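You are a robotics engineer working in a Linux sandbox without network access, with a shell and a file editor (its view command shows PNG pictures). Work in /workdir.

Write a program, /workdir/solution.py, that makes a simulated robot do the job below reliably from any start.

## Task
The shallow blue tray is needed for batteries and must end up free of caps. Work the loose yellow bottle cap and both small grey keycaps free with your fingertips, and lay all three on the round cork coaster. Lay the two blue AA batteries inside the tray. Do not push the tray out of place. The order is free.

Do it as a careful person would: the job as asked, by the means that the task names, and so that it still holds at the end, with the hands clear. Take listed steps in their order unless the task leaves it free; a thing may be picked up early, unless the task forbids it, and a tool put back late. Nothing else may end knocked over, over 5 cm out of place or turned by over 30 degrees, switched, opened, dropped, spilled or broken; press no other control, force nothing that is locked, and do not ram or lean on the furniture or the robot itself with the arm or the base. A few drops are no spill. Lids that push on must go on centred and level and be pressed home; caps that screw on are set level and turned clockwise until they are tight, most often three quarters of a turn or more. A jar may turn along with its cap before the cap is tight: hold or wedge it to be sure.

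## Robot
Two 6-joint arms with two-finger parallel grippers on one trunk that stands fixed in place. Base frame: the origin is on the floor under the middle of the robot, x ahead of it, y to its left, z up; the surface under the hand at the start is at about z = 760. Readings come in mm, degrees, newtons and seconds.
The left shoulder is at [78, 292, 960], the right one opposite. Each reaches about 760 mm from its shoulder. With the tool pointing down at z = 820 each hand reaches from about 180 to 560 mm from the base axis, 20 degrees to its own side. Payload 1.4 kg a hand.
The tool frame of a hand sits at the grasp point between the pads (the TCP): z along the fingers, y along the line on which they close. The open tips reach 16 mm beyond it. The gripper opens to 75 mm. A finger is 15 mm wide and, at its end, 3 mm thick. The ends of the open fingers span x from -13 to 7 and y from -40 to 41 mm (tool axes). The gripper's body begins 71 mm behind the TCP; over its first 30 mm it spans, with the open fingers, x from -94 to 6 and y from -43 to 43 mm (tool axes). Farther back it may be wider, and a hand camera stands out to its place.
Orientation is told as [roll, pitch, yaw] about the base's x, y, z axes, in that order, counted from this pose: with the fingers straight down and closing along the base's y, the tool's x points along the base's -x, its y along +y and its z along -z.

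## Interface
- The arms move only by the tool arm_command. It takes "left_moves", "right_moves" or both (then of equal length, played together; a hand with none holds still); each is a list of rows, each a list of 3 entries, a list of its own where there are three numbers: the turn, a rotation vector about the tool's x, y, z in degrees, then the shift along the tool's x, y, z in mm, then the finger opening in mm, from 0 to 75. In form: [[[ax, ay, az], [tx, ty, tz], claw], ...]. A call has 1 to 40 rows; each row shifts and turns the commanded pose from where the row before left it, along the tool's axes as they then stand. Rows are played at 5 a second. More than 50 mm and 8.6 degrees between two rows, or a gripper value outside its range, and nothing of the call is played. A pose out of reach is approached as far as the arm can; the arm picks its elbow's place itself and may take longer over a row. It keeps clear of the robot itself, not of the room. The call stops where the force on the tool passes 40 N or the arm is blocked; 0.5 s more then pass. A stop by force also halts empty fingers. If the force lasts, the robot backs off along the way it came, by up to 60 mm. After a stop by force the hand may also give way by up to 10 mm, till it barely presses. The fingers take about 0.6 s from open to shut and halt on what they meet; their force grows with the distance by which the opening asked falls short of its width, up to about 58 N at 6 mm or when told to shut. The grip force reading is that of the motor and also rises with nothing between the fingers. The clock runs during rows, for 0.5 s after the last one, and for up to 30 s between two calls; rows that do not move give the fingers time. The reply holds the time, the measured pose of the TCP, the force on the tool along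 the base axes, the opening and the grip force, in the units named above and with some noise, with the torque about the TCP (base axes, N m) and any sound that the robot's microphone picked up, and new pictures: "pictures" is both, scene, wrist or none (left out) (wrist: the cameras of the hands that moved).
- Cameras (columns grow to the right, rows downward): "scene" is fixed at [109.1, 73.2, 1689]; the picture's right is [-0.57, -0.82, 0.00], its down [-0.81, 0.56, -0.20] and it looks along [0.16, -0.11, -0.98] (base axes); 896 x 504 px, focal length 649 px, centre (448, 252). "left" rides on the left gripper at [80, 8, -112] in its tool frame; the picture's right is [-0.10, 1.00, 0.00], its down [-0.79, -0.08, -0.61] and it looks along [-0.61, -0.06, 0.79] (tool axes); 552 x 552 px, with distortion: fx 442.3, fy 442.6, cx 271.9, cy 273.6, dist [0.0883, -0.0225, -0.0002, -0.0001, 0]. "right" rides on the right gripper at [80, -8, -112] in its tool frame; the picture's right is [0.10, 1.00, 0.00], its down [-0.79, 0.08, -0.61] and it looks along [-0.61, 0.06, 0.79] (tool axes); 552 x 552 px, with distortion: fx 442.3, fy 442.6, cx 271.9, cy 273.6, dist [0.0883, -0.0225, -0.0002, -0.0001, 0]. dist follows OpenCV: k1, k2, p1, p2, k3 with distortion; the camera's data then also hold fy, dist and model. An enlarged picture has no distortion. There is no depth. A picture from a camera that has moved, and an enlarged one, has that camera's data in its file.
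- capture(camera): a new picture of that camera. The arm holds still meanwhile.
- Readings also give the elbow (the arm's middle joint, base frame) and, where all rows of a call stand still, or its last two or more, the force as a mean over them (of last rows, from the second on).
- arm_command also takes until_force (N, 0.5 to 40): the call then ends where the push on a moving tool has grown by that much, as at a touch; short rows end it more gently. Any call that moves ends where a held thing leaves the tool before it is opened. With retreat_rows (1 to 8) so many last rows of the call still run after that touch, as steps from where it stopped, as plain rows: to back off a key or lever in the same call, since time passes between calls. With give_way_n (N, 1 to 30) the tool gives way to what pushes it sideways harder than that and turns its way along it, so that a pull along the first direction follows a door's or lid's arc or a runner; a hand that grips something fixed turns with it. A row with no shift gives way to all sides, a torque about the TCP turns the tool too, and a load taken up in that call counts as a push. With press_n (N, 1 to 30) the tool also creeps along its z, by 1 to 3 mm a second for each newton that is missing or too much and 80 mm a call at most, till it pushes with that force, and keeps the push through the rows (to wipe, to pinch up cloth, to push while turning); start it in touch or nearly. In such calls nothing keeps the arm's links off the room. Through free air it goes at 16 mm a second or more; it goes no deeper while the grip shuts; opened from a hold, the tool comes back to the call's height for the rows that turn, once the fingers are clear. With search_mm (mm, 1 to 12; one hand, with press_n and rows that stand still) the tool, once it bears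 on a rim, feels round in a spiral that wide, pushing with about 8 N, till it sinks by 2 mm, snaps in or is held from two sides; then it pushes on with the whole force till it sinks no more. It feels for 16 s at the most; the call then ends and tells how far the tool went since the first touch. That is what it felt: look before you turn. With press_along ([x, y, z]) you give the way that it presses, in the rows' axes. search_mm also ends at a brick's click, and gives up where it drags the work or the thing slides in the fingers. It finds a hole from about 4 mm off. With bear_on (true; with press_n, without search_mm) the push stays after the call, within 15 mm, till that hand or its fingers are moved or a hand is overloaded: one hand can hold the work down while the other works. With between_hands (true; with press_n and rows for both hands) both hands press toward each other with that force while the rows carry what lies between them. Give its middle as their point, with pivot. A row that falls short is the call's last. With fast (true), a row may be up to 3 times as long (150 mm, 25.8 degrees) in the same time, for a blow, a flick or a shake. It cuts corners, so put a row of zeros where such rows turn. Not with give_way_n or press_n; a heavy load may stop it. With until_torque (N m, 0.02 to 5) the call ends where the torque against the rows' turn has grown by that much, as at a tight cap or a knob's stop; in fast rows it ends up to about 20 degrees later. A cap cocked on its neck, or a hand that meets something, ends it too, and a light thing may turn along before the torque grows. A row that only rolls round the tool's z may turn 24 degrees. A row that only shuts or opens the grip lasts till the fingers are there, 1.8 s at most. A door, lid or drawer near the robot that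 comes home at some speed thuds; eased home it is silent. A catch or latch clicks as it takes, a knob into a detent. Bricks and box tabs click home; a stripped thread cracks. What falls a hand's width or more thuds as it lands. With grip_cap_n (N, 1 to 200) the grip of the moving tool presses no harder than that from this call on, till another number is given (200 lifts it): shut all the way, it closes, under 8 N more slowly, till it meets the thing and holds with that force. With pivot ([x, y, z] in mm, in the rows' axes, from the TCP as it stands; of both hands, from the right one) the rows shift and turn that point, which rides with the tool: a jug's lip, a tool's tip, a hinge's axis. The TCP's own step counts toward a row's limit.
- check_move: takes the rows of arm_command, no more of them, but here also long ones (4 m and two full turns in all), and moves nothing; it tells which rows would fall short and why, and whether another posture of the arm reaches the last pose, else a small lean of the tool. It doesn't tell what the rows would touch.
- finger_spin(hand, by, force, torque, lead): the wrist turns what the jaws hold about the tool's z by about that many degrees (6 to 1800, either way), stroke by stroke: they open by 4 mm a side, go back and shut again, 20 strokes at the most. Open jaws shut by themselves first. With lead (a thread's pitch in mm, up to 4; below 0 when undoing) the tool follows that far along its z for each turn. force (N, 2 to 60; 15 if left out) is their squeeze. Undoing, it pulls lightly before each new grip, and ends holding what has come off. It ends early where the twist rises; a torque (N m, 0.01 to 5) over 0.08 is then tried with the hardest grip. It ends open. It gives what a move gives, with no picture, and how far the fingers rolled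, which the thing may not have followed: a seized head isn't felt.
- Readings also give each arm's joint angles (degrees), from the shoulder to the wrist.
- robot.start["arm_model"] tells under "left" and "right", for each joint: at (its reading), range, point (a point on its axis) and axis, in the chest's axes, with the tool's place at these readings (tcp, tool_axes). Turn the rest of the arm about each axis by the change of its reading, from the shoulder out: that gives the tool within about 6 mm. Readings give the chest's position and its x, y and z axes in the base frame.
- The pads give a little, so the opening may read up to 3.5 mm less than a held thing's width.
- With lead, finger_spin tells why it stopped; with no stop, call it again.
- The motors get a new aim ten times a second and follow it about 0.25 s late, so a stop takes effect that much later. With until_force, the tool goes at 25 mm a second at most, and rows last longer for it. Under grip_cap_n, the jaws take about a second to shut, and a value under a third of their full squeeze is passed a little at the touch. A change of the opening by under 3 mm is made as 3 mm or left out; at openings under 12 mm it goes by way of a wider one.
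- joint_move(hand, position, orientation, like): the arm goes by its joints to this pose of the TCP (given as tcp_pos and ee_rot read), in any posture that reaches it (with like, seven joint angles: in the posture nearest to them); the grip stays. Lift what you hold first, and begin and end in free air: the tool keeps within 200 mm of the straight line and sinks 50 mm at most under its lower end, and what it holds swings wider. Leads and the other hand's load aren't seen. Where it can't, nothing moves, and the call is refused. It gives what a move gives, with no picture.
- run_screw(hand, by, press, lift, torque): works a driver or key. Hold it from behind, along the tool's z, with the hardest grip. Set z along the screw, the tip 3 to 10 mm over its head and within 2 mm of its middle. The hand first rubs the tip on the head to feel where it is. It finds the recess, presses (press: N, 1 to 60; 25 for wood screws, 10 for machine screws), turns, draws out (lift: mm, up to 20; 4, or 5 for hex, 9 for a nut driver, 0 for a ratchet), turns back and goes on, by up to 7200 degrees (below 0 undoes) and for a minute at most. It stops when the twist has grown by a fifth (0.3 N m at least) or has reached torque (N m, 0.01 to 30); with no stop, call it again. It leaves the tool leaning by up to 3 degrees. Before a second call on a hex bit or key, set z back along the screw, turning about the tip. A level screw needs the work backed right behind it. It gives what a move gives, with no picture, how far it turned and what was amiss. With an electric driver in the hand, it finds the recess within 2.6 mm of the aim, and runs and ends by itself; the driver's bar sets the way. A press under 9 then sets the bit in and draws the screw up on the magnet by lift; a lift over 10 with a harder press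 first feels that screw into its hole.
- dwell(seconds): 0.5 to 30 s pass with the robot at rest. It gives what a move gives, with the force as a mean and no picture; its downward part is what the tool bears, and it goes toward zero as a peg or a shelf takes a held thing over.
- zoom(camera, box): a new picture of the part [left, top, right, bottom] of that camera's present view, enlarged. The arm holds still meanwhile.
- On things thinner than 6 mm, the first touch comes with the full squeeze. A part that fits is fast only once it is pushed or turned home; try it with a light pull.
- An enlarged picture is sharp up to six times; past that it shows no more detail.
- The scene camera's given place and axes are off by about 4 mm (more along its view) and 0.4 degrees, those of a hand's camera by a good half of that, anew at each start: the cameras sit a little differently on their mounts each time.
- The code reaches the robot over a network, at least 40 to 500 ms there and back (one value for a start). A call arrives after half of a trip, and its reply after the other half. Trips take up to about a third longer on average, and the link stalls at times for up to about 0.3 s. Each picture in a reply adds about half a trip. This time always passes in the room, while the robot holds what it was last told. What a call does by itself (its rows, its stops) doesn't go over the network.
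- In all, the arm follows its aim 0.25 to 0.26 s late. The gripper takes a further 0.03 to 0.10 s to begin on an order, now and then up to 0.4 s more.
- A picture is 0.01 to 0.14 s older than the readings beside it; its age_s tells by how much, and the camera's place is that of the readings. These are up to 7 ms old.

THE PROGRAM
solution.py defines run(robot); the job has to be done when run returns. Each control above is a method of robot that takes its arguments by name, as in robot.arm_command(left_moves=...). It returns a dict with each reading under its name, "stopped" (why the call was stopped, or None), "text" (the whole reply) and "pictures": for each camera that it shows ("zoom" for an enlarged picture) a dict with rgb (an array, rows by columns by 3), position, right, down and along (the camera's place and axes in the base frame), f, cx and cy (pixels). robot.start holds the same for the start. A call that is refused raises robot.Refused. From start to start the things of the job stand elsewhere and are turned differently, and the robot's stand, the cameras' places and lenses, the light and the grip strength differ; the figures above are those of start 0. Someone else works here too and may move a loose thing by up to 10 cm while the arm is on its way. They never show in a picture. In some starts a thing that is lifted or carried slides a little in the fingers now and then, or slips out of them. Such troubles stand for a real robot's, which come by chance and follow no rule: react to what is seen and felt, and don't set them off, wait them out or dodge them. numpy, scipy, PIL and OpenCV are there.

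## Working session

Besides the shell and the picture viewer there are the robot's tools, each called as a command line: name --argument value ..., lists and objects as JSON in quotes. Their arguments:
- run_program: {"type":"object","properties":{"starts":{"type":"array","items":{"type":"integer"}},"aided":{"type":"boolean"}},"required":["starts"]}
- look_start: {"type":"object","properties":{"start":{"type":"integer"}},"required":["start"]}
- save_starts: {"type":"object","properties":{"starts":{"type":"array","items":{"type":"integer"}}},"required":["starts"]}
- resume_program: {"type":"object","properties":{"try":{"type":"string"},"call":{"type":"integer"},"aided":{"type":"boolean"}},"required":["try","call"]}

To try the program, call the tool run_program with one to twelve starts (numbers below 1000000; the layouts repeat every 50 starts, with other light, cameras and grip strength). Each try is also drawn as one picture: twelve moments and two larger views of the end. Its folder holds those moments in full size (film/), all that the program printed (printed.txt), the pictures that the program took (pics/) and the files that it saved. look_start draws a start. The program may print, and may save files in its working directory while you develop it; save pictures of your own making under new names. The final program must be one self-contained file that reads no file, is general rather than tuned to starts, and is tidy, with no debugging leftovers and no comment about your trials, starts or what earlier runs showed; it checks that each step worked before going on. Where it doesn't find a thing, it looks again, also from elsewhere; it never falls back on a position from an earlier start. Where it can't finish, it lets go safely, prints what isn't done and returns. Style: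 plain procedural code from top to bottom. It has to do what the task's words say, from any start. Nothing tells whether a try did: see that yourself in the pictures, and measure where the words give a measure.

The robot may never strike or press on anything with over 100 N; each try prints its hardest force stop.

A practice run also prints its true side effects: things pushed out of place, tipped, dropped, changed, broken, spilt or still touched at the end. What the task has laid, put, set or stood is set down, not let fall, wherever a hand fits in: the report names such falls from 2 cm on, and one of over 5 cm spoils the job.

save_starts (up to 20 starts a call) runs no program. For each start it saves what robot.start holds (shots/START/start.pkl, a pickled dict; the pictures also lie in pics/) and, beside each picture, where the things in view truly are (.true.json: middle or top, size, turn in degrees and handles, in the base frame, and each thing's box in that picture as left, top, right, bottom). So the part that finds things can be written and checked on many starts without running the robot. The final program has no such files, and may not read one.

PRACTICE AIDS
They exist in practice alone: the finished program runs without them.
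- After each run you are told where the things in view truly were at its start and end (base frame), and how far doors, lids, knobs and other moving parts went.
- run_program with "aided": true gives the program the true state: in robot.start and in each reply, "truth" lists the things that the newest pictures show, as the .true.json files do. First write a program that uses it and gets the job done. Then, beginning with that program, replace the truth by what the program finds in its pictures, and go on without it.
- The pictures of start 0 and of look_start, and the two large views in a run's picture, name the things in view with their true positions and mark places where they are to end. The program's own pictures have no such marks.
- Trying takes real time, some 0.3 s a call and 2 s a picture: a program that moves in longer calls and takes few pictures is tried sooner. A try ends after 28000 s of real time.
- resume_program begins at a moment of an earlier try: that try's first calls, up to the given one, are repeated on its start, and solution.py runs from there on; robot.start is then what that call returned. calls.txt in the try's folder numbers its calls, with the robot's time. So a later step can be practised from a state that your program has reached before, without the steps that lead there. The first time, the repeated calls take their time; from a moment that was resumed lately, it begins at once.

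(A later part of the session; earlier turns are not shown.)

View /workdir/dev/v.png

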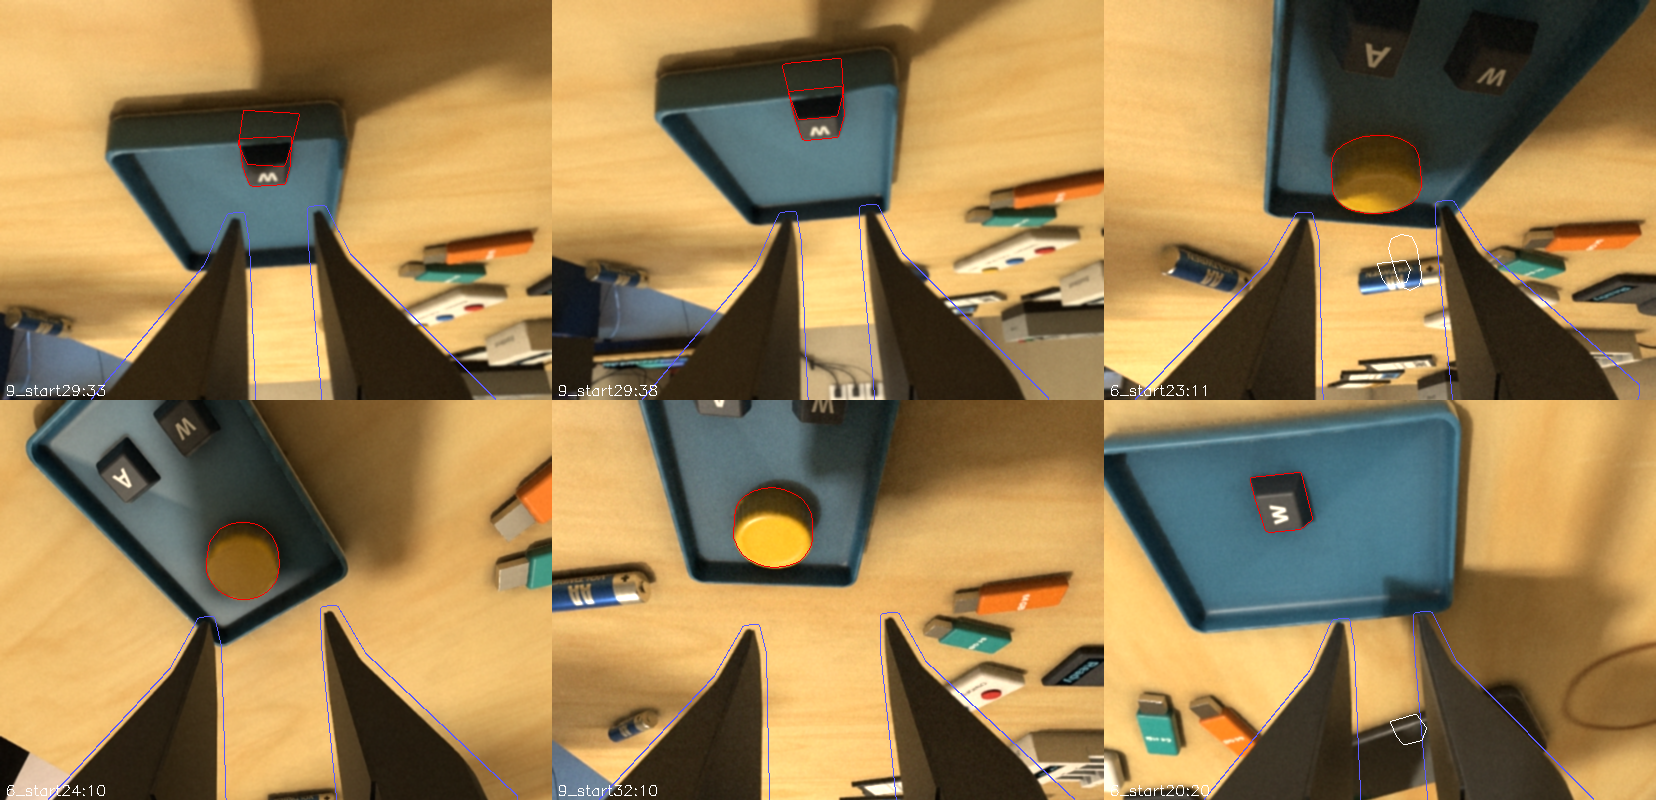

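```bash
cd /workdir; wc -l src/*.py; cat src/a_geometry.py src/b_vision.py
```

```text
  221 src/a_geometry.py
  405 src/b_vision.py
  114 src/c_motion.py
  221 src/d_survey.py
  119 src/e_plan.py
  157 src/f_job.py
 1237 total
"""Moves the bottle cap and both keycaps from the blue tray to the cork coaster, then lays both batteries in the tray.

The scene camera tells roughly where things are, and the hand cameras place them exactly. The tray's rim serves as the
gauge for each arm's joint offsets, and the fingertips as the gauge for each hand camera's mount.
Units are mm, degrees and newtons. A thing's pose is (x, y, yaw) on the desk; a hand's pose is (position, tool axes).
"""
from functools import lru_cache
from heapq import heappop, heappush
from itertools import product

import cv2
import numpy as np
from scipy.optimize import least_squares
from scipy.spatial.transform import Rotation

DESK = 760.0
FLOOR = {'desk': DESK, 'tray': DESK + 3.6, 'coaster': DESK + 6.0}
TRAY_WALL = 4.5
PLAN_LEVEL = DESK + 9.0
SLEEVE = 37.5
SLEEVE_RADIUS = 6.8
WOOD = np.array([215.0, 170.0, 100.0])
CORK_TINT = np.array([1.0, -1.37, 0.4])

# Length, width, height and corner radius of each kind of thing, and how many of it there are.
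SIZE = {'tray': (75.0, 110.0, 14.0, 6.0), 'coaster': (100.0, 100.0, 6.0, 50.0), 'cap': (31.5, 31.5, 13.0, 15.75),
        'battery': (50.5, 14.4, 14.4, 1.0), 'keycap': (18.0, 18.0, 9.0, 1.0)}
COUNT = {'tray': 1, 'coaster': 1, 'cap': 1, 'battery': 2, 'keycap': 2}
GOAL = {'cap': 'coaster', 'keycap': 'coaster', 'battery': 'tray'}

# A finger's cross-sections from the tip up: z, front x, back x and thickness in the tool frame.
FINGER = np.array([[16.0, 6.0, -6.0, 2.8], [-11.7, 6.6, -27.8, 7.2], [-60.0, 7.5, -68.0, 26.5]])
GRIP_POINT = np.array([2.0, 0.0, 13.0])
GRIP_FORCE = 14.0
RELEASE_GAP = 3.5
AMPLE_ROOM = 7.0
TIP_GAP = 3.9
TOP_WIDTH = {'cap': 31.5, 'keycap': 13.0, 'battery': 14.4}
APPROACH = 55.0
HOVER = 20.0
CARRY = 26.0
LEANS = (5, 12, 19, 26, 33, 40)

FINGERS_DOWN = np.diag([-1.0, 1.0, -1.0])
JOINTS = [0, 1, 3, 4, 5, 6]
FAST, STEADY, SLOW = 45.0, 25.0, 8.0
FRICTION_LAG = np.array([0.15, 0.68, 0.45, 0.33, 0.2, 0.22])
OFFSET_SPREAD = np.array([1.0, 1.5, 2.0, 2.5, 1.5, 3.0])
TCP_SPREAD = 7.0
NEAR_BODY = 335.0
ELBOW_UP = np.array([0.0, 45.0, 80.0, 35.0, 90.0, 0.0])
JOINT_MARGIN = np.array([[10, 10], [10, 10], [27, 12], [12, 14], [25, 25], [10, 10]])


# ---------------------------------------------------------------- geometry

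def rotation(vector):
    return cv2.Rodrigues(np.radians(np.array(vector, float)))[0]


def tool_axes(yaw, lean=0.0, roll=0.0):
    """Fingers down, with their tips leaning forward by lean and to the left by roll, all turned by yaw."""
    return rotation([0, 0, yaw]) @ rotation([roll, 0, 0]) @ rotation([0, -lean, 0]) @ FINGERS_DOWN


def turn_between(axes, other):
    """The rotation vector, in the first axes, that leads to the other ones."""
    return Rotation.from_matrix(axes.T @ other).as_rotvec(degrees=True)


def raised(pose, height):
    return pose[0] + [0, 0, height], pose[1]


def apart(a, b):
    return float(np.hypot(a[0] - b[0], a[1] - b[1]))


def alike(pose, other):
    """Whether two poses of a hand are nearly the same, their height apart."""
    return apart(pose[0], other[0]) < 7 and np.trace(pose[1].T @ other[1]) > 1 + 2 * np.cos(np.radians(5))


def wrapped(angle, period=360.0):
    return (angle + period / 2) % period - period / 2


def turned(thing, yaw):
    """By how much a thing is turned from a yaw, its symmetry allowed for."""
    period = {'keycap': 90, 'battery': 180}.get(thing['kind'])
    return abs(wrapped(thing['pose'][2] - yaw, period)) if period else 0.0


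def to_world(pose, points, foot=0.0):
    return np.asarray(points, float) @ rotation([0, 0, pose[2]]).T + [pose[0], pose[1], foot]


def to_local(pose, points):
    return (np.asarray(points, float)[..., :2] - pose[:2]) @ rotation([0, 0, pose[2]])[:2, :2]


def box_distance(points, half, radius):
    """Signed distance of points from a rounded box about the origin; below zero inside."""
    beyond = np.abs(points) - (np.asarray(half) - radius)
    return np.linalg.norm(np.maximum(beyond, 0), axis=-1) + np.minimum(beyond.max(axis=-1), 0) - radius


def distance_from(thing, points):
    length, width, _, radius = SIZE[thing['kind']]
    return box_distance(to_local(thing['pose'], points), (length / 2, width / 2), radius)


def contour(kind, z=0.0, inset=0.0):
    """A thing's outline at one height, in its own frame."""
    length, width, _, radius = SIZE[kind]
    angles = np.radians((np.linspace(0, 90, 7) + 90 * np.arange(4)[:, None]).ravel())
    corners = np.repeat([[1, 1], [-1, 1], [-1, -1], [1, -1]], 7, axis=0)
    radius = max(radius - inset, 1.0)
    points = corners * (np.array([length, width]) / 2 - inset - radius) + radius * np.c_[np.cos(angles), np.sin(angles)]
    return np.c_[points, np.full(len(points), z)]


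def solid(kind):
    """Points whose convex hull is the thing."""
    if kind == 'battery':
        length, width = SIZE[kind][:2]
        return np.array([(x, width / 2 * np.cos(angle), width / 2 * (1 + np.sin(angle)))
                         for x in np.linspace(-length / 2, length / 2, 7) for angle in np.radians(range(0, 360, 45))])
    layers = {'tray': [(14, 1), (13.7, 0.3), (13, 0), (0, 0)], 'cap': [(13, 2.8), (12.2, 0.9), (10.2, 0), (0, 0)],
              'keycap': [(9, 2.7), (0, 0.3)], 'coaster': [(6, 0), (0, 0)]}
    return np.vstack([contour(kind, z, inset) for z, inset in layers[kind]])


def finger_points(opening, side, levels, across=2):
    """Points on the inner and outer face of one finger at the given tool z levels."""
    points = []
    for z in levels:
        front, back, thickness = (np.interp(-z, -FINGER[:, 0], FINGER[:, k]) for k in (1, 2, 3))
        points += [(x, side * (opening / 2 + y), z) for x in np.linspace(front, back, across) for y in (0, thickness)]
    return np.array(points)


# ---------------------------------------------------------------- kinematics

def make_arm(start, name):
    model = start['arm_model'][name]
    part = {key: np.array(model[key], float)[JOINTS] for key in ('at', 'range', 'point', 'axis')}
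    arm = {'name': name, 'zero': part['at'], 'range': part['range'], 'points': part['point'],
           'axes': part['axis'] / np.linalg.norm(part['axis'], axis=1, keepdims=True),
           'chest': np.array(start['chest position'], float), 'tcp': np.array(model['tcp'], float),
           'tool': Rotation.from_matrix(np.transpose(model['tool_axes'])).as_matrix(),
           'offsets': np.zeros(6), 'mount': np.zeros(3), 'sag': np.zeros(6),
           'side': 1 if name == 'left' else -1, 'opening': 75.0, 'load': None, 'parked': False, 'gauged': False,
           'mount_gauged': False}
    take_readings(arm, start)
    shift = forward(arm, ELBOW_UP)[2][:3] / TCP_SPREAD
    arm['doubt'] = np.linalg.inv(np.diag(OFFSET_SPREAD ** -2) + shift.T @ shift)
    arm['aim'] = arm['joints']
    return arm


def take_readings(arm, reply):
    name = arm['name']
    axes = Rotation.from_euler('xyz', reply[name + '_ee_rot'], degrees=True).as_matrix() @ FINGERS_DOWN
    read = np.array(reply[name + '_tcp_pos'], float), axes
    arm['joints'] = inverse(arm, read, np.array(reply[name + '_joint angles'], float)[JOINTS])[0]
    arm['width'] = reply[name + '_width']
    arm['lift_force'] = reply[name + '_contact_force'][2]


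def forward(arm, joints):
    """The TCP's position, the tool's axes, and the TCP's shift and turn for a degree of each joint."""
    turn, shift, axes, points = np.eye(3), arm['chest'], [], []
    for axis, point, angle in zip(arm['axes'], arm['points'], joints - arm['zero']):
        axes.append(turn @ axis)
        points.append(turn @ point + shift)
        step = rotation(axis * angle)
        shift = shift + turn @ (point - step @ point)
        turn = turn @ step
    position = turn @ arm['tcp'] + shift
    return position, turn @ arm['tool'], np.hstack([np.radians(np.cross(axes, position - points)), axes]).T


def inverse(arm, pose, joints):
    """Joint angles for a pose, and whether they reach it."""
    weight = np.array([1, 1, 1, 3.5, 3.5, 3.5])
    for _ in range(30):
        position, axes, jacobian = forward(arm, joints)
        error = weight * np.r_[pose[0] - position, axes @ turn_between(axes, pose[1])]
        if np.linalg.norm(error) < 0.02:
            return joints, True
        jacobian = weight[:, None] * jacobian
        step = np.linalg.solve(jacobian.T @ jacobian + 0.01 * np.eye(6), jacobian.T @ error)
        joints = joints + step * min(1.0, 25 / np.abs(step).max())
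    return joints, False


def hand_pose(arm):
    """Where the hand truly is: the readings, corrected by the joint offsets."""
    return forward(arm, arm['joints'] + arm['offsets'])[:2]


def bearing(arm, point):
    """The direction of a point from the arm's first axis."""
    way = np.asarray(point)[:2] - (arm['chest'] + arm['points'][0])[:2]
    return np.degrees(np.arctan2(way[1], way[0]))


def joints_for(arm, pose):
    """Elbow-up joint angles for a pose, and whether they reach it."""
    way = bearing(arm, pose[0])
    twist = wrapped(np.degrees(np.arctan2(-pose[1][0, 1], pose[1][1, 1])) - way)
    return inverse(arm, pose, ELBOW_UP + [-arm['side'] * way, 0, 0, 0, 0, arm['side'] * twist])


def strain(arm, pose):
    """What it costs to take a pose: a stretched arm moves coarsely, and a pose out of reach costs without end."""
    joints, reached = joints_for(arm, pose)
    joints = joints - arm['offsets']
    spare = np.c_[joints - arm['range'][:, 0], arm['range'][:, 1] - joints]
    return 0.1 * max(0.0, 55 - joints[2]) if reached and (spare > JOINT_MARGIN).all() else np.inf
# ---------------------------------------------------------------- cameras

def make_camera(picture):
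    return {'position': np.array(picture['position'], float),
            'axes': np.array([picture['right'], picture['down'], picture['along']], float),
            'focal': np.array([picture['f'], picture.get('fy', picture['f'])]),
            'centre': np.array([picture['cx'], picture['cy']]), 'bend': picture.get('dist', (0.0, 0.0))[:2]}


def project(camera, points):
    seen = (points - camera['position']) @ camera['axes'].T
    flat = seen[..., :2] / np.maximum(seen[..., 2:], 1.0)
    square = np.minimum((flat ** 2).sum(axis=-1, keepdims=True), 1.5)
    return flat * (1 + camera['bend'][0] * square + camera['bend'][1] * square ** 2) * camera['focal'] + camera['centre']


def camera_on_tool(arm, picture):
    """A hand camera's place in its tool's frame."""
    position, axes, _ = forward(arm, arm['joints'])
    camera = make_camera(picture)
    return dict(camera, position=(camera['position'] - position) @ axes + arm['mount'], axes=camera['axes'] @ axes)


def camera_in_world(arm, on_tool, offsets):
    position, axes, _ = forward(arm, arm['joints'] + offsets)
    return dict(on_tool, position=position + axes @ on_tool['position'], axes=on_tool['axes'] @ axes.T)


def sample(image, pixels, outside=np.nan):
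    pixels = pixels.astype(np.float32)
    return cv2.remap(image, pixels[..., 0], pixels[..., 1], cv2.INTER_LINEAR, borderValue=(outside,) * 3)


def blur(image, sigma):
    return cv2.GaussianBlur(image.astype(np.float32), (0, 0), sigma)


def disc(diameter):
    return cv2.getStructuringElement(cv2.MORPH_ELLIPSE, (int(diameter) | 1,) * 2)


def ramp(values, zero, one):
    return np.clip((values - zero) / (one - zero), 0, 1)


def blueness(rgb):
    return (rgb[..., 2] - rgb[..., 0]) / (rgb[..., 2] + rgb[..., 0] + 10)


def wood_colour(rgb):
    """The desk's colour where it is lit, by which a camera's pictures are balanced."""
    pixels = blur(rgb, 1.5).reshape(-1, 3)
    pixels = pixels[(blueness(pixels) < -0.23) & (pixels[:, 0] < 252) & (pixels[:, 1] > 0.65 * pixels[:, 0])]
    if len(pixels) < 1000:
        return WOOD
    return np.median(pixels[pixels[:, 1] >= np.median(pixels[:, 1])], axis=0)


def hand_mask(arm, on_tool, shape):
    """Where a hand hides the desk from its own camera."""
    parts = [finger_points(arm['width'], side, FINGER[k:k + 2, 0]) for side in (-1, 1) for k in (0, 1)]
    if arm['load']:
        parts.append(arm['load']['hull'])
    mask = np.zeros(shape, np.uint8)
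    for part in parts:
        cv2.fillConvexPoly(mask, cv2.convexHull(project(on_tool, part).round().astype(np.int32)), 1)
    mask[int(0.75 * shape[0]):] = 1
    return cv2.dilate(mask, np.ones((9, 9), np.uint8))


def arms_mask(arms, camera, shape):
    """Where the arms may hide the desk from the scene camera."""
    mask = np.zeros(shape, np.uint8)
    for arm in arms:
        position, axes = hand_pose(arm)
        for z in np.linspace(-220, -25, 8):
            centre = position + axes @ [-30, 0, z]
            depth = (centre - camera['position']) @ camera['axes'][2]
            if depth > 100:
                pixel = project(camera, centre).round().astype(int).tolist()
                cv2.circle(mask, pixel, int(65 * camera['focal'][0] / depth), 1, -1)
    return mask


def make_view(picture, camera, hidden, middle, span):
    """A colour-balanced picture of a part of the desk, with a map for each kind of thing of what looks like it."""
    sharp = blur(picture['rgb'] * (WOOD / wood_colour(picture['rgb'])), 0.8)
    rgb = blur(sharp, 0.8)
    blue = blueness(rgb)
    green_red = (rgb[..., 1] + 3) / (rgb[..., 0] + 3)
    green_blue = (rgb[..., 1] + 3) / (rgb[..., 2] + 3)
    red = (np.log((rgb + 5) / (WOOD + 5)) @ CORK_TINT).astype(np.float32)
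    red -= np.median(np.r_[red[(blue < -0.25) & (rgb[..., 1] > 50)], 0])
    maps = {'tray': ramp(blue, -0.15, 0.05) * ramp(green_blue, 1.3, 1.12) * ramp(green_blue, 0.7, 0.82),
            'coaster': ramp(blue, -0.2, -0.28) * ramp(red, 0.03, 0.055) * ramp(red, 0.25, 0.18),
            'cap': ramp(green_blue, 2.0, 2.6) * ramp(green_red, 0.58, 0.66),
            'battery': ramp(blue, -0.03, 0.09) * ramp(green_blue, 0.92, 0.76),
            'keycap': ramp(blue, -0.3, -0.2) * ramp(blue, 0.1, 0.0) * ramp(rgb[..., 1], 150, 110)}
    maps['ground'] = np.maximum(maps['tray'], ramp(blue, -0.2, -0.28) * ramp(rgb[..., 1], 35, 60))
    yellow = ramp(green_blue, 2.4, 4.2)
    laden = cv2.dilate(np.maximum(yellow, maps['keycap']), disc(5))
    return {'camera': camera, 'sharp': sharp, 'blue': blue, 'red': red, 'yellow': yellow, 'laden': laden, 'maps': maps,
            'clear': (1 - hidden).astype(np.float32), 'middle': middle, 'span': span}


def hand_view(arm, picture):
    on_tool = camera_on_tool(arm, picture)
    camera = camera_in_world(arm, on_tool, arm['offsets'])
    position, axes = hand_pose(arm)
    middle = position + axes[:, 2] * (DESK - position[2]) / axes[2, 2]
    sight = 0.55 * np.linalg.norm(camera['position'] - middle)
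    hidden = hand_mask(arm, on_tool, picture['rgb'].shape[:2])
    view = make_view(picture, camera, hidden, middle[:2], (sight + 60, sight + 60))
    return dict(view, on_tool=on_tool, sight=sight)


def scene_view(arms, picture):
    camera = make_camera(picture)
    return make_view(picture, camera, arms_mask(arms, camera, picture['rgb'].shape[:2]), (400, 0), (260, 440))


# ---------------------------------------------------------------- finding things

def without_large_patches(likeness, width, area):
    """Drops from a map the patches that are too large to be the thing."""
    mask = cv2.morphologyEx((blur(likeness, 1.0) > 0.5).astype(np.uint8), cv2.MORPH_OPEN, disc(0.6 * width))
    _, labels, stats, _ = cv2.connectedComponentsWithStats(mask)
    large = (stats[labels, cv2.CC_STAT_AREA] > 4 * area) & (labels > 0)
    return likeness * (cv2.dilate(large.astype(np.uint8), disc(0.6 * width)) == 0)


def seen_share(view, thing):
    """How much of a thing's place shows in a view."""
    rim = contour(thing['kind'], 8.0, -1.0)
    points = to_world(thing['pose'], np.vstack([rim, (rim + np.roll(rim, 1, axis=0)) * [0.35, 0.35, 0.5]]), DESK)
    return float(sample(view['clear'], project(view['camera'], points)[None], 0.0).mean())


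def covered_by(view, things, margin, levels=(0.0, 14.0)):
    """The part of a picture that the outlines of some things cover, widened by a margin and between two levels."""
    mask = np.zeros(view['clear'].shape, np.uint8)
    for thing in things:
        rims = np.vstack([contour(thing['kind'], z, -margin) for z in levels])
        pixels = project(view['camera'], to_world(thing['pose'], rims, DESK))
        cv2.fillConvexPoly(mask, cv2.convexHull(pixels.round().astype(np.int32)), 1)
    return mask > 0


def spot(view, kind):
    """Rough poses of things of one kind, by matching their footprint on a plan of the desk."""
    cell = 1.25
    xs, ys = (np.arange(middle - half, middle + half, cell) for middle, half in zip(view['middle'], view['span']))
    level = DESK + 3 if kind == 'coaster' else PLAN_LEVEL
    grid = np.stack(np.meshgrid(xs, ys, [level], indexing='ij'), axis=-1)[:, :, 0]
    pixels = project(view['camera'], grid)
    clear = sample(view['clear'], pixels, 0.0) > 0.99
    ground = sample(view['maps']['ground'], pixels, 0.0) * clear
    length, width, _, radius = SIZE[kind]
    length = SLEEVE if kind == 'battery' else length
    likeness = sample(view['maps'][kind], pixels, 0.0) * clear
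    if kind == 'coaster':
        clear &= sample(view['laden'], pixels, 0.0) < 0.5
    holes = {'battery': 7, 'keycap': 7, 'tray': 36}.get(kind, 0)
    likeness = cv2.morphologyEx(likeness, cv2.MORPH_CLOSE, disc(holes / cell))
    likeness = without_large_patches(likeness, min(width, 30) / cell, length * width / cell ** 2)
    likeness = np.where(clear, likeness, 0.45 if kind == 'coaster' else 0.2).astype(np.float32)

    def zones(pose, points):
        edge = box_distance(to_local(pose, points), (length / 2, width / 2), radius)
        return edge < 0, (edge > 2) & (edge < 8)

    extent = int(0.7 * max(length, width) / cell) + 6
    steps = np.arange(-extent, extent + 1) * cell
    patch = np.stack(np.meshgrid(steps, steps, indexing='ij'), axis=-1)
    yaws = {'tray': np.arange(-90, 90, 6), 'battery': np.arange(-90, 90, 12)}.get(kind, [0])
    matches = []
    for yaw in yaws:
        inside, around = zones(np.array([0, 0, yaw]), patch)
        matches.append(cv2.filter2D(likeness, -1, inside / inside.sum() - around / around.sum()))
    match, best_yaw = np.max(matches, axis=0), np.argmax(matches, axis=0)
    found = []
    while len(found) < COUNT[kind] + 3 and match.max() > 0.25:
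        peak = np.unravel_index(match.argmax(), match.shape)
        thing = {'kind': kind, 'pose': np.r_[grid[peak][:2], yaws[best_yaw[peak]]], 'rests_on': 'desk'}
        inside, around = zones(thing['pose'], grid)
        score = likeness[inside & clear].sum() / ((inside & clear).sum() + 1) - likeness[around].mean()
        edge = distance_from(thing, grid)
        alone = ground[(edge > 5) & (edge < 10)].mean()
        found.append(dict(thing, score=float(score), alone=float(alone), seen=seen_share(view, thing)))
        match[edge < 0.35 * width] = 0
    return found


def silhouette(camera, points):
    """Samples of a convex body's outline: its points in space, and the outward directions in the picture."""
    pixels = project(camera, points)
    hull = cv2.convexHull(pixels.astype(np.float32), returnPoints=False)[:, 0]
    samples, normals = [], []
    for a, b in zip(hull, np.roll(hull, -1)):
        run = pixels[b] - pixels[a]
        length = np.linalg.norm(run)
        normal = np.array([run[1], -run[0]]) / (length + 1e-9)
        normal *= np.sign(normal @ (pixels[a] - pixels.mean(axis=0)))
        count = int(length / 3 + 0.6)
        for share in (np.arange(count) + 0.5) / max(count, 1):
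            samples.append(points[a] + share * (points[b] - points[a]))
            normals.append(normal)
    return np.reshape(samples, (-1, 3)), np.reshape(normals, (-1, 2))


def trace_edges(view, likeness, pixels, normals, reach):
    """The edge along each normal, where the likeness drops: its pixel, and whether there is one."""
    def along(image, shifts):
        return sample(image, pixels[:, None] + normals[:, None] * shifts[..., None])

    shifts = np.arange(-reach - 2.5, reach + 2.6, 0.5)
    profile = along(likeness, shifts)
    drop = np.nan_to_num(profile[:, :-10] - profile[:, 10:]) * (1 - 0.3 * (shifts[5:-5] / reach) ** 2)
    rough = shifts[5:-5][drop.argmax(axis=1)]
    near = np.arange(-3, 3.1, 0.25)
    colours = np.nan_to_num(along(view['sharp'], rough[:, None] + near))
    change = colours[:, -1] - colours[:, 0]
    change -= 0.75 * change.mean(axis=1, keepdims=True)
    slope = np.diff((colours * change[:, None]).sum(axis=2), axis=1)
    slope = np.maximum(slope - 0.5 * slope.max(axis=1, keepdims=True), 0)
    exact = rough + slope @ (near[1:] - 0.125) / (slope.sum(axis=1) + 1e-9)
    return pixels + normals * exact[:, None], drop.max(axis=1) > 0.3


def fit_outline(view, likeness, camera, outline, guess, spread, reaches):
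    """Fits a model to the edges in a picture.

    camera(values) is the camera in the model's frame, and outline(values) gives samples of the model and their normals.
    The values are held to the guess by the matrix spread. Gives the values, their covariance, and the number of samples
    that lie on an edge with their share of those in view.
    """
    values, doubt, hits, share = guess, spread @ spread.T, 0, 0.0
    for reach in reaches:
        samples, normals = outline(values)
        if len(samples) < 8:
            return guess, doubt, 0, 0.0
        pixels = project(camera(values), samples)
        in_view = np.isfinite(sample(likeness, pixels[None])[0])
        edges, traced = trace_edges(view, likeness, pixels, normals, reach)
        if traced.sum() < 8:
            return guess, doubt, 0, 0.0
        samples, normals, edges = samples[traced], normals[traced], edges[traced]

        def misfit(scaled):
            miss = ((project(camera(guess + spread @ scaled), samples) - edges) * normals).sum(axis=1) / (reach / 5)
            return np.r_[np.sign(miss) * np.sqrt(np.log1p(miss ** 2)), scaled]

        fit = least_squares(misfit, np.linalg.solve(spread, values - guess), method='lm', max_nfev=300)
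        values = guess + spread @ fit.x
        doubt = spread @ np.linalg.inv(fit.jac.T @ fit.jac) @ spread.T
        hits = int((np.abs(fit.fun[:len(samples)]) < 1.3).sum())
        share = hits / max(in_view.sum(), 1)
    return values, doubt, hits, share


def visible(view, likeness):
    return np.where(view['clear'] > 0, likeness, np.nan).astype(np.float32)


def shifted(camera, pose, foot):
    """The camera as it stands in a thing's own frame."""
    turn = rotation([0, 0, pose[2]])
    return dict(camera, position=(camera['position'] - [pose[0], pose[1], foot]) @ turn, axes=camera['axes'] @ turn)


def gauge_mount(arm, view):
    """Finds by the fingertips how the hand camera sits on its mount."""
    likeness = 2 * (view['blue'] - np.log(view['sharp'][..., 1] + 5))
    likeness[view['blue'] > 0.03] = np.nan

    def camera(shift):
        return dict(view['on_tool'], position=view['on_tool']['position'] + shift)

    def outline(shift):
        parts = [silhouette(camera(shift), finger_points(arm['width'], side, FINGER[:2, 0])) for side in (-1, 1)]
        samples, normals = (np.vstack(part) for part in zip(*parts))
        return samples[samples[:, 2] > 0], normals[samples[:, 2] > 0]

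    shift, _, hits, share = fit_outline(view, likeness, camera, outline, np.zeros(3), 3.0 * np.eye(3), (16, 8, 4))
    if hits > 50 and share > 0.8:
        arm['mount'] = arm['mount'] + shift
        arm['mount_gauged'] = True


def gauge_on_tray(arm, view, guesses, yaw_spread):
    """Fits the tray's rim and the arm's joint offsets together. Gives the tray's pose, or None if no guess fits."""
    def camera(values):
        return shifted(camera_in_world(arm, view['on_tool'], values[3:]), values[:3], DESK)

    def outline(values):
        samples, normals = silhouette(camera(values), solid('tray'))
        return samples[samples[:, 2] > 9], normals[samples[:, 2] > 9]

    def surprise(fit):
        return np.linalg.norm(np.linalg.solve(spread[3:, 3:], fit[0][3:] - arm['offsets']))

    spread = np.diag([15.0, 15.0, yaw_spread, 0, 0, 0, 0, 0, 0])
    spread[3:, 3:] = np.linalg.cholesky(arm['doubt'] + 0.07 ** 2 * np.eye(6))
    likeness = visible(view, ramp(view['blue'], -0.15, 0.05))
    fits = [fit_outline(view, likeness, camera, outline, np.r_[guess, arm['offsets']], spread, (24, 12, 5, 3))
            for guess in guesses]
    fits = [fit for fit in fits if fit[2] >= 45 and fit[3] >= 0.7 and surprise(fit) < 7]
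    if not fits:
        return None
    values, doubt, _, _ = min(fits, key=surprise)
    arm['offsets'], arm['doubt'] = values[3:], doubt[3:, 3:]
    view['camera'] = camera_in_world(arm, view['on_tool'], arm['offsets'])
    return values[:3]


def closeness(view, thing):
    """How many times larger a thing looks than from the usual distance."""
    return max(1.0, 220 / np.linalg.norm(view['camera']['position'] - [*thing['pose'][:2], DESK]))


def fit_coaster(view, thing):
    """Fits the coaster's rim, and gives the share of it that shows."""
    def camera(place):
        return shifted(view['camera'], np.r_[place, 0.0], DESK)

    def outline(place):
        return silhouette(camera(place), solid('coaster'))

    likeness = visible(view, np.where(view['laden'] < 0.5, ramp(blur(view['red'], 1.0), -0.01, 0.1), np.nan))
    place, _, hits, share = fit_outline(view, likeness, camera, outline, thing['pose'][:2], 8.0 * np.eye(2),
                                        closeness(view, thing) * np.array([18, 9, 7]))
    thing['pose'] = np.r_[place, 0.0]
    return share * (hits > 30)


def fit_cap(view, thing):
    """Fits the outline of the bottle cap or a keycap, and gives the share of it that shows."""
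    kind = thing['kind']
    if kind == 'keycap':
        likeness = view['maps'][kind] - 0.8 * np.log(view['sharp'].max(axis=2) + 5)
    else:
        likeness = ramp(view['blue'], 0.1, -0.3) if thing['rests_on'] == 'tray' else view['yellow']
    if thing['rests_on'] == 'tray':
        likeness = np.where(view['over_rim'], likeness, np.nan)

    def camera(pose):
        return shifted(view['camera'], pose, FLOOR[thing['rests_on']])

    def outline(pose):
        return silhouette(camera(pose), solid(kind))

    reaches = [9 * closeness(view, thing), 5, 4]
    fits = [fit_outline(view, visible(view, likeness), camera, outline, np.r_[thing['pose'][:2], yaw],
                        np.diag([5.0, 5.0, 25.0 if kind == 'keycap' else 0.1]), reaches)
            for yaw in ((0, 30, 60) if kind == 'keycap' else (0,))]
    thing['pose'], _, _, share = max(fits, key=lambda fit: fit[2])
    return share


def sleeve_frame(camera):
    """For a camera in a battery's frame: the ways from the axis toward the camera and square to that."""
    toward = camera['position'] * [0, 1, 1]
    toward /= np.linalg.norm(toward)
    return toward, np.cross(toward, [1, 0, 0])


def battery_middle(view, camera):
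    """How far along its axis a battery's middle lies, from its blue sleeve and the silver band at one end of that."""
    toward, across = sleeve_frame(camera)
    along = np.arange(-50, 50.1, 0.5)
    angles = np.radians(np.linspace(-40, 40, 9))[:, None, None]
    surface = along[:, None] * [1, 0, 0] + SIZE['battery'][1] / 2 * (np.cos(angles) * toward + np.sin(angles) * across)
    pixels = project(camera, surface)
    sleeve = np.percentile(sample(view['maps']['battery'], pixels, 0.0), 70, axis=0)
    offset = np.abs(along[:, None] - along) - SLEEVE / 2
    match = ((offset < 0) * 1.0 - ((offset > 0) & (offset < 6))) @ sleeve
    middle = along[np.argmax(np.where(np.abs(along) < 19, match, -np.inf))]
    blue = sample(view['blue'], pixels, 1.0)
    silver = ((blue > -0.3) & (blue < 0.1)).mean(axis=0)
    band = max((-1, 1), key=lambda side: silver[np.abs(along - middle - side * (SLEEVE / 2 + 6)) < 4].mean())
    return middle + band * 5.8


def fit_battery(view, thing):
    """Fits the flanks of a battery's sleeve, then finds its middle. Gives the share of the flanks that shows."""
    radius = SIZE['battery'][1] / 2

    def camera(pose):
        return shifted(view['camera'], pose, FLOOR[thing['rests_on']] + radius)

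    def outline(pose):
        seen_from = camera(pose)
        across = sleeve_frame(seen_from)[1]
        sides = np.repeat([-1, 1], 21)[:, None]
        samples = np.tile(np.linspace(-13, 13, 21), 2)[:, None] * [1, 0, 0] + sides * SLEEVE_RADIUS * across
        run = project(seen_from, samples + [1, 0, 0]) - project(seen_from, samples)
        normals = run[:, ::-1] * [1, -1] / np.linalg.norm(run, axis=1, keepdims=True)
        outward = project(seen_from, samples + sides * across) - project(seen_from, samples)
        return samples, normals * np.sign((normals * outward).sum(axis=1, keepdims=True))

    likeness = view['maps']['battery'] if thing['rests_on'] == 'tray' else ramp(view['blue'], -0.3, -0.05)
    pose, _, _, share = fit_outline(view, visible(view, likeness), camera, outline, thing['pose'],
                                    np.diag([3.0, 3.0, 15.0]), closeness(view, thing) * np.array([10, 7, 6]))
    thing['pose'] = np.r_[to_world(pose, [battery_middle(view, camera(pose)), 0, 0])[:2], pose[2]]
    return share
```

```bash
cd /workdir; cat src/c_motion.py src/d_survey.py
```

```text
# ---------------------------------------------------------------- moving

def rows_to(arm, aim, pace):
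    """Rows along a straight line from the arm's present aim to a new one. The tool turns as the joints would turn it."""
    def turns(count):
        axes = [forward(arm, joints)[1] for joints in np.linspace(arm['aim'], aim, count + 1)]
        return [(before, turn_between(before, after)) for before, after in zip(axes, axes[1:])]

    way = forward(arm, aim)[0] - forward(arm, arm['aim'])[0]
    turn = 10 * max(np.linalg.norm(vector) for _, vector in turns(10))
    count = int(min(max(np.linalg.norm(way) / pace, turn / 7) + 1, 38))
    return [[vector.tolist(), (way @ axes / count).tolist(), arm['opening']] for axes, vector in turns(count)]


def clears_body(robot, arm, pose):
    """Whether a pose leaves a margin to the robot's own body. Near that, the robot is asked."""
    if pose[0][0] > NEAR_BODY:
        return True
    aim = joints_for(arm, (pose[0] - [6, 0, 8], pose[1]))[0] - arm['offsets']
    return 'last pose' not in robot.check_move(**{arm['name'] + '_moves': rows_to(arm, aim, FAST)})['text']


def best_reached(robot, arm, ways, height):
    """The way with the most merit, once its strain is taken off; it has to be in reach from a height above, too."""
    queue = sorted((-way['merit'], k, False) for k, way in enumerate(ways))
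    while queue and queue[0][0] < np.inf:
        cost, k, rated = heappop(queue)
        pose = ways[k]['pose']
        if not rated:
            heappush(queue, (cost + strain(arm, pose) - 0.1, k, True))
        elif strain(arm, raised(pose, height)) < np.inf and clears_body(robot, arm, pose):
            return dict(ways[k], merit=-cost - 0.1)
    return None


def still_rows(arm, count):
    return [[[0.0, 0.0, 0.0], [0.0, 0.0, 0.0], arm['opening']]] * count


def play(robot, arm, rows, **options):
    """Plays rows and tells whether they ran to their end. If not, the robot aims anew at where the hand is."""
    gentle = arm['load'] or arm['opening'] == 0
    reply = robot.arm_command(**{arm['name'] + '_moves': rows}, grip_cap_n=GRIP_FORCE if gentle else 200, **options)
    take_readings(arm, reply)
    arm['picture'] = reply['pictures'].get(arm['name'])
    arm['parked'] = False
    if reply['stopped'] or 'out of reach' in reply['text']:
        arm['aim'] = arm['joints']
        return False
    return True


def move(robot, arm, pose, pace=FAST, may_touch=False):
    """Takes the hand to a pose. Each joint is aimed past its goal by as much as friction and sag hold it back."""
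    wanted = joints_for(arm, pose)[0] - arm['offsets']
    change = wanted - arm['joints']
    aim = np.where(np.abs(change) > 0.08, wanted + np.sign(change) * FRICTION_LAG + arm['sag'], arm['aim'])
    rows = rows_to(arm, aim, pace) + still_rows(arm, 1)
    arm['aim'] = aim
    arrived = play(robot, arm, rows)
    if arrived and not may_touch:
        trust = 0.45 * (np.abs(change) > 0.08) if pace <= SLOW else 0.35 * (np.abs(change) > 1.5)
        arm['sag'] = arm['sag'] + trust * np.clip(wanted - arm['joints'], -0.6, 0.6)
    return arrived


def set_fingers(robot, arm, opening):
    """Opens or shuts the fingers. That shakes the joints, so these are first relieved of their lead."""
    aim = arm['aim'] + np.clip(arm['joints'] + arm['sag'] - arm['aim'], -FRICTION_LAG, FRICTION_LAG)
    rows = rows_to(arm, aim, SLOW) + still_rows(arm, 2)
    arm['aim'], arm['opening'] = aim, float(opening)
    play(robot, arm, rows + still_rows(arm, 6))


def lower(robot, arm, pose, depth=0.0):
    """Goes straight down in steps to a pose, or some depth beyond it, unless the hand bears on something before.

    Gives the height that is left over.
    """
    for height in (17.0, 13.0):
        move(robot, arm, raised(pose, height), SLOW)
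    for _ in range(3):
        if apart(hand_pose(arm)[0], pose[0]) > 1.8:
            move(robot, arm, raised(pose, 13.0), SLOW)
    for height in (7.0, 3.0, 0.0, -3.0, -6.0, -9.0):
        arrived = move(robot, arm, raised(pose, height), SLOW, may_touch=height <= 0)
        left_over = hand_pose(arm)[0][2] - pose[0][2]
        bears = not arrived or left_over > height + (4.5 if height >= 0 else 2.0)
        if bears or left_over < (1.8 if height <= 0 else 0.5) - depth:
            break
    return left_over


def rise(robot, arm, height):
    """Goes straight up till the fingertips are that high over the desk."""
    pose = hand_pose(arm)
    short = DESK + height - tip_height(pose, arm['width'])
    if short > 5:
        move(robot, arm, raised(pose, short), SLOW)


def park(robot, arm):
    if not arm['parked']:
        rise(robot, arm, 40.0)
        arm['opening'] = 75.0
        arm['parked'] = move(robot, arm, (np.array([230.0, 310.0 * arm['side'], 980.0]), tool_axes(0.0)))


def make_way(robot, world, arm):
    for other in world['arms']:
        if other is not arm and not other['load']:
            park(robot, other)


# ---------------------------------------------------------------- keeping track of things

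def known(world, kind):
    return [thing for thing in world['things'] if thing['kind'] == kind]


def missing(world, kind):
    held = [arm for arm in world['arms'] if arm['load'] and arm['load']['kind'] == kind]
    return COUNT[kind] - len(known(world, kind)) - len(held)


def contents(world, holder):
    return [thing for thing in world['things'] if thing['rests_on'] == holder['kind']]


def forget(world, thing):
    """Drops a thing from the records, along with what lies on it."""
    for other in contents(world, thing) + [thing]:
        world['things'] = [kept for kept in world['things'] if kept is not other]
        world['last_place'][other['kind']] = other['pose'][:2]


def relocate(world, thing, pose):
    """Notes that a thing has just been seen at a pose. What lies on it goes along; with the tray, the gauge, all does."""
    others = [other for other in world['things'] if other is not thing]
    for other in others if thing['kind'] == 'tray' else contents(world, thing):
        place = to_world(pose, np.r_[to_local(thing['pose'], other['pose']), 0.0])
        other['pose'] = np.r_[place[:2], other['pose'][2] + pose[2] - thing['pose'][2]]
    thing.update(pose=pose, just_seen=True, checked=True)


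def support_at(world, pose):
    for thing in known(world, 'tray') + known(world, 'coaster'):
        if distance_from(thing, pose[:2]) < 0:
            return thing['kind']
    return 'desk'


def is_home(world, thing):
    """Whether a thing lies wholly on the coaster or inside the tray, as the job asks."""
    rim = to_world(thing['pose'], contour(thing['kind']))
    return any(distance_from(goal, rim).max() < 0 for goal in known(world, GOAL[thing['kind']]))


def track_tray(world, arm, view):
    """Gauges the arm on the tray if that is in view, and tells whether it was."""
    for tray in known(world, 'tray'):
        seen = seen_share(view, tray) * (apart(tray['pose'], view['middle']) < view['sight'])
        pose = gauge_on_tray(arm, view, [tray['pose']], 1.5) if seen > 0.3 and arm['gauged'] else None
        if pose is not None:
            relocate(world, tray, pose)
            return True
        if seen < 0.6:
            return False
        tray['checked'] = False
    for tray in spot(view, 'tray'):
        likely = tray['seen'] > 0.7 and tray['score'] > 0.4 and tray['alone'] > 0.5
        pose = gauge_on_tray(arm, view, [tray['pose'], tray['pose'] + [0, 0, 90]], 8.0) if likely else None
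        if pose is not None:
            for old in known(world, 'tray'):
                forget(world, old)
            world['things'].append(dict(tray, pose=pose, just_seen=True, checked=True))
            return True
    return False


def add_context(world, view):
    """Notes what shows over the tray's rim, and what looks like a battery: a deeper blue than the tray's, or any blue
    where one is known to lie, since it pales in the hand's shadow."""
    trays, maps = known(world, 'tray'), view['maps']
    view['over_rim'] = covered_by(view, trays, -TRAY_WALL, (14.0, 30.0))
    lying = [battery for battery in known(world, 'battery') if battery['rests_on'] == 'desk']
    expected = covered_by(view, lying, 10.0) & ~covered_by(view, trays, 3.0)
    maps['battery'] = np.where(expected, ramp(view['blue'], -0.1, 0.05), maps['battery'] * (1 - 0.8 * maps['tray']))


def measure(world, view, kind):
    """The things of one kind near the middle of a view, each with its exact pose and a quality from 0 to 1."""
    found = []
    for thing in spot(view, kind):
        if thing['seen'] < (0.5 if kind == 'coaster' else 0.85) or apart(thing['pose'], view['middle']) > view['sight']:
            continue
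        if kind != 'coaster':
            thing['rests_on'] = support_at(world, thing['pose'])
            ray = view['camera']['position'] - [*thing['pose'][:2], PLAN_LEVEL]
            thing['pose'][:2] += ray[:2] / ray[2] * (FLOOR[thing['rests_on']] + SIZE[kind][2] / 2 - PLAN_LEVEL)
        share = {'coaster': fit_coaster, 'battery': fit_battery}.get(kind, fit_cap)(view, thing)
        thing['quality'] = min(0.3 * thing['score'] + 0.7 * share, 2 * thing['score'] - 0.1)
        if thing['quality'] > 0.45:
            found.append(thing)
    found.sort(key=lambda thing: -thing['quality'])
    return [thing for k, thing in enumerate(found) if all(distance_from(other, thing['pose']) > 3 for other in found[:k])]


def is_new(world, thing):
    """Whether a find is sure enough, and is neither part of a known thing nor something refuted before."""
    kind = thing['kind']
    overlaps = any(distance_from(other, thing['pose'][:2]) < 4 for other in world['things'] if other['kind'] in GOAL)
    refuted = any(other['kind'] == kind and apart(other['pose'], thing['pose']) < 12 for other in world['refuted'])
    stray = kind == 'keycap' and thing['rests_on'] == 'desk'
    sure = thing['quality'] > 0.6 + 0.08 * (refuted + stray)
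    return sure and (kind == 'coaster' or thing['alone'] > (0.8 if stray else 0.5) and not overlaps)


def track(world, view, kind):
    """Updates the known things of a kind from a view, doubts those that should show and don't, and adds missing ones."""
    found = measure(world, view, kind)
    pairs = sorted(product(known(world, kind), found), key=lambda pair: apart(pair[0]['pose'], pair[1]['pose']))
    for thing, find in pairs:
        sure = find['quality'] > 0.72 or kind == 'coaster'
        near = apart(thing['pose'], find['pose']) < (40 if sure else 10) and (sure or turned(thing, find['pose'][2]) < 25)
        if near and not thing['just_seen'] and not find.get('matched'):
            relocate(world, thing, find['pose'])
            thing['rests_on'], find['matched'] = find['rests_on'], True
    for thing in known(world, kind):
        in_sight = apart(thing['pose'], view['middle']) < view['sight'] - 15 and seen_share(view, thing) > 0.97
        if in_sight and not thing['just_seen']:
            thing['checked'] = False
    last_place = world['last_place'].get(kind, view['middle'])
    for find in sorted(found, key=lambda find: apart(find['pose'], last_place) / 600 - find['quality']):
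        if missing(world, kind) and not find.get('matched') and is_new(world, find):
            world['things'].append(find)
            relocate(world, find, find['pose'])


def look(robot, world, arm):
    """Learns what a hand's camera shows. Tells whether the tray was gauged."""
    play(robot, arm, still_rows(arm, 1), pictures='wrist')
    if not arm['mount_gauged'] and not arm['load']:
        gauge_mount(arm, hand_view(arm, arm['picture']))
    for thing in world['things']:
        thing['just_seen'] = False
    view = hand_view(arm, arm['picture'])
    gauged = track_tray(world, arm, view)
    add_context(world, view)
    if arm['gauged']:
        for kind in ('coaster', 'battery', 'cap', 'keycap'):
            track(world, view, kind)
    return gauged


def viewpoint(robot, arm, point, distance, twist=0.0, least_lean=0.0):
    """A pose that points the fingers at a place on the desk from some distance, or None if there is none."""
    ways = []
    for lean in np.arange(least_lean, 46.0, 5.0):
        axes = tool_axes(bearing(arm, point) + twist, lean)
        position = np.array([point[0], point[1], DESK + 8]) - axes @ (GRIP_POINT + [0, 0, distance])
        ways.append({'pose': (position, axes), 'merit': -0.1 * lean})
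    best = best_reached(robot, arm, ways, 0.0)
    return best and best['pose']


def look_at(robot, world, arm, point, distance=130.0, twist=0.0, least_lean=0.0):
    pose = viewpoint(robot, arm, point, distance, twist, least_lean)
    if pose is None:
        return False
    make_way(robot, world, arm)
    rise(robot, arm, 35.0)
    if not arm['load']:
        arm['opening'] = 75.0
    move(robot, arm, pose)
    return look(robot, world, arm)


def arm_for(world, point):
    """The arm to look at a place with: a loaded one, else the one on its side, or near the middle the one that is out."""
    busy = [arm for arm in world['arms'] if arm['load'] or not arm['parked'] and point[1] * arm['side'] > -90]
    return busy[0] if busy else world['arms'][0 if point[1] > 0 else 1]


def inspect(robot, world, thing):
    """Looks straight at a thing, from two sides if need be, and forgets it if it does not show."""
    arm = arm_for(world, thing['pose'])
    thing['checked'] = False
    for twist, least_lean in ((0, 0), (40, 15)):
        look_at(robot, world, arm, thing['pose'], 60.0 if arm['load'] else 120.0, twist, least_lean)
        if thing['checked'] or not any(other is thing for other in world['things']):
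            return
    forget(world, thing)
    world['refuted'].append(thing)


def leads(robot, world, kind):
    """Places where the scene camera shows something like the thing, the likeliest first."""
    for arm in world['arms']:
        if not arm['load']:
            park(robot, arm)
    view = scene_view(world['arms'], robot.capture(camera='scene')['pictures']['scene'])
    found = [thing for thing in spot(view, kind) if thing['score'] > 0.25 and thing['alone'] > 0.5]
    return [thing['pose'][:2] for thing in sorted(found, key=lambda thing: -thing['score'] * thing['alone'])]


def search(robot, world, kind):
    """Looks for missing things of a kind where one last was, where the scene camera suggests, then all over the desk."""
    def look_through(points, distance):
        for point in points:
            if missing(world, kind) and all(apart(point, thing['pose']) > 20 for thing in known(world, kind)):
                look_at(robot, world, arm_for(world, point), point, distance)

    last_place = world['last_place'].get(kind)
    if last_place is not None:
        look_through([last_place], 170.0)
    if missing(world, kind):
        look_through(leads(robot, world, kind), 150.0)
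    sweep = [(x, y) for y in (-330, -110, 110, 330) for x in (220, 320, 420, 520, 620)]
    centre = (400, -200 if kind == 'battery' else 100) if last_place is None else last_place
    look_through(sorted(sweep, key=lambda point: apart(point, centre)), 190.0)
    return not missing(world, kind)


def gauge(robot, world, arm):
    """Looks at the tray from three sides, which tells the arm's joint offsets."""
    views = 0
    for twist, least_lean, distance in ((0, 0, 150), (35, 25, 110), (-35, 15, 110), (0, 30, 130), (15, 5, 130)):
        if views < 3 and (known(world, 'tray') or search(robot, world, 'tray')):
            tray = known(world, 'tray')[0]
            views += look_at(robot, world, arm, tray['pose'], distance, twist, least_lean)
            arm['gauged'] = views > 0
            if not tray['checked'] and any(other is tray for other in world['things']):
                inspect(robot, world, tray)
    return arm['gauged']
```

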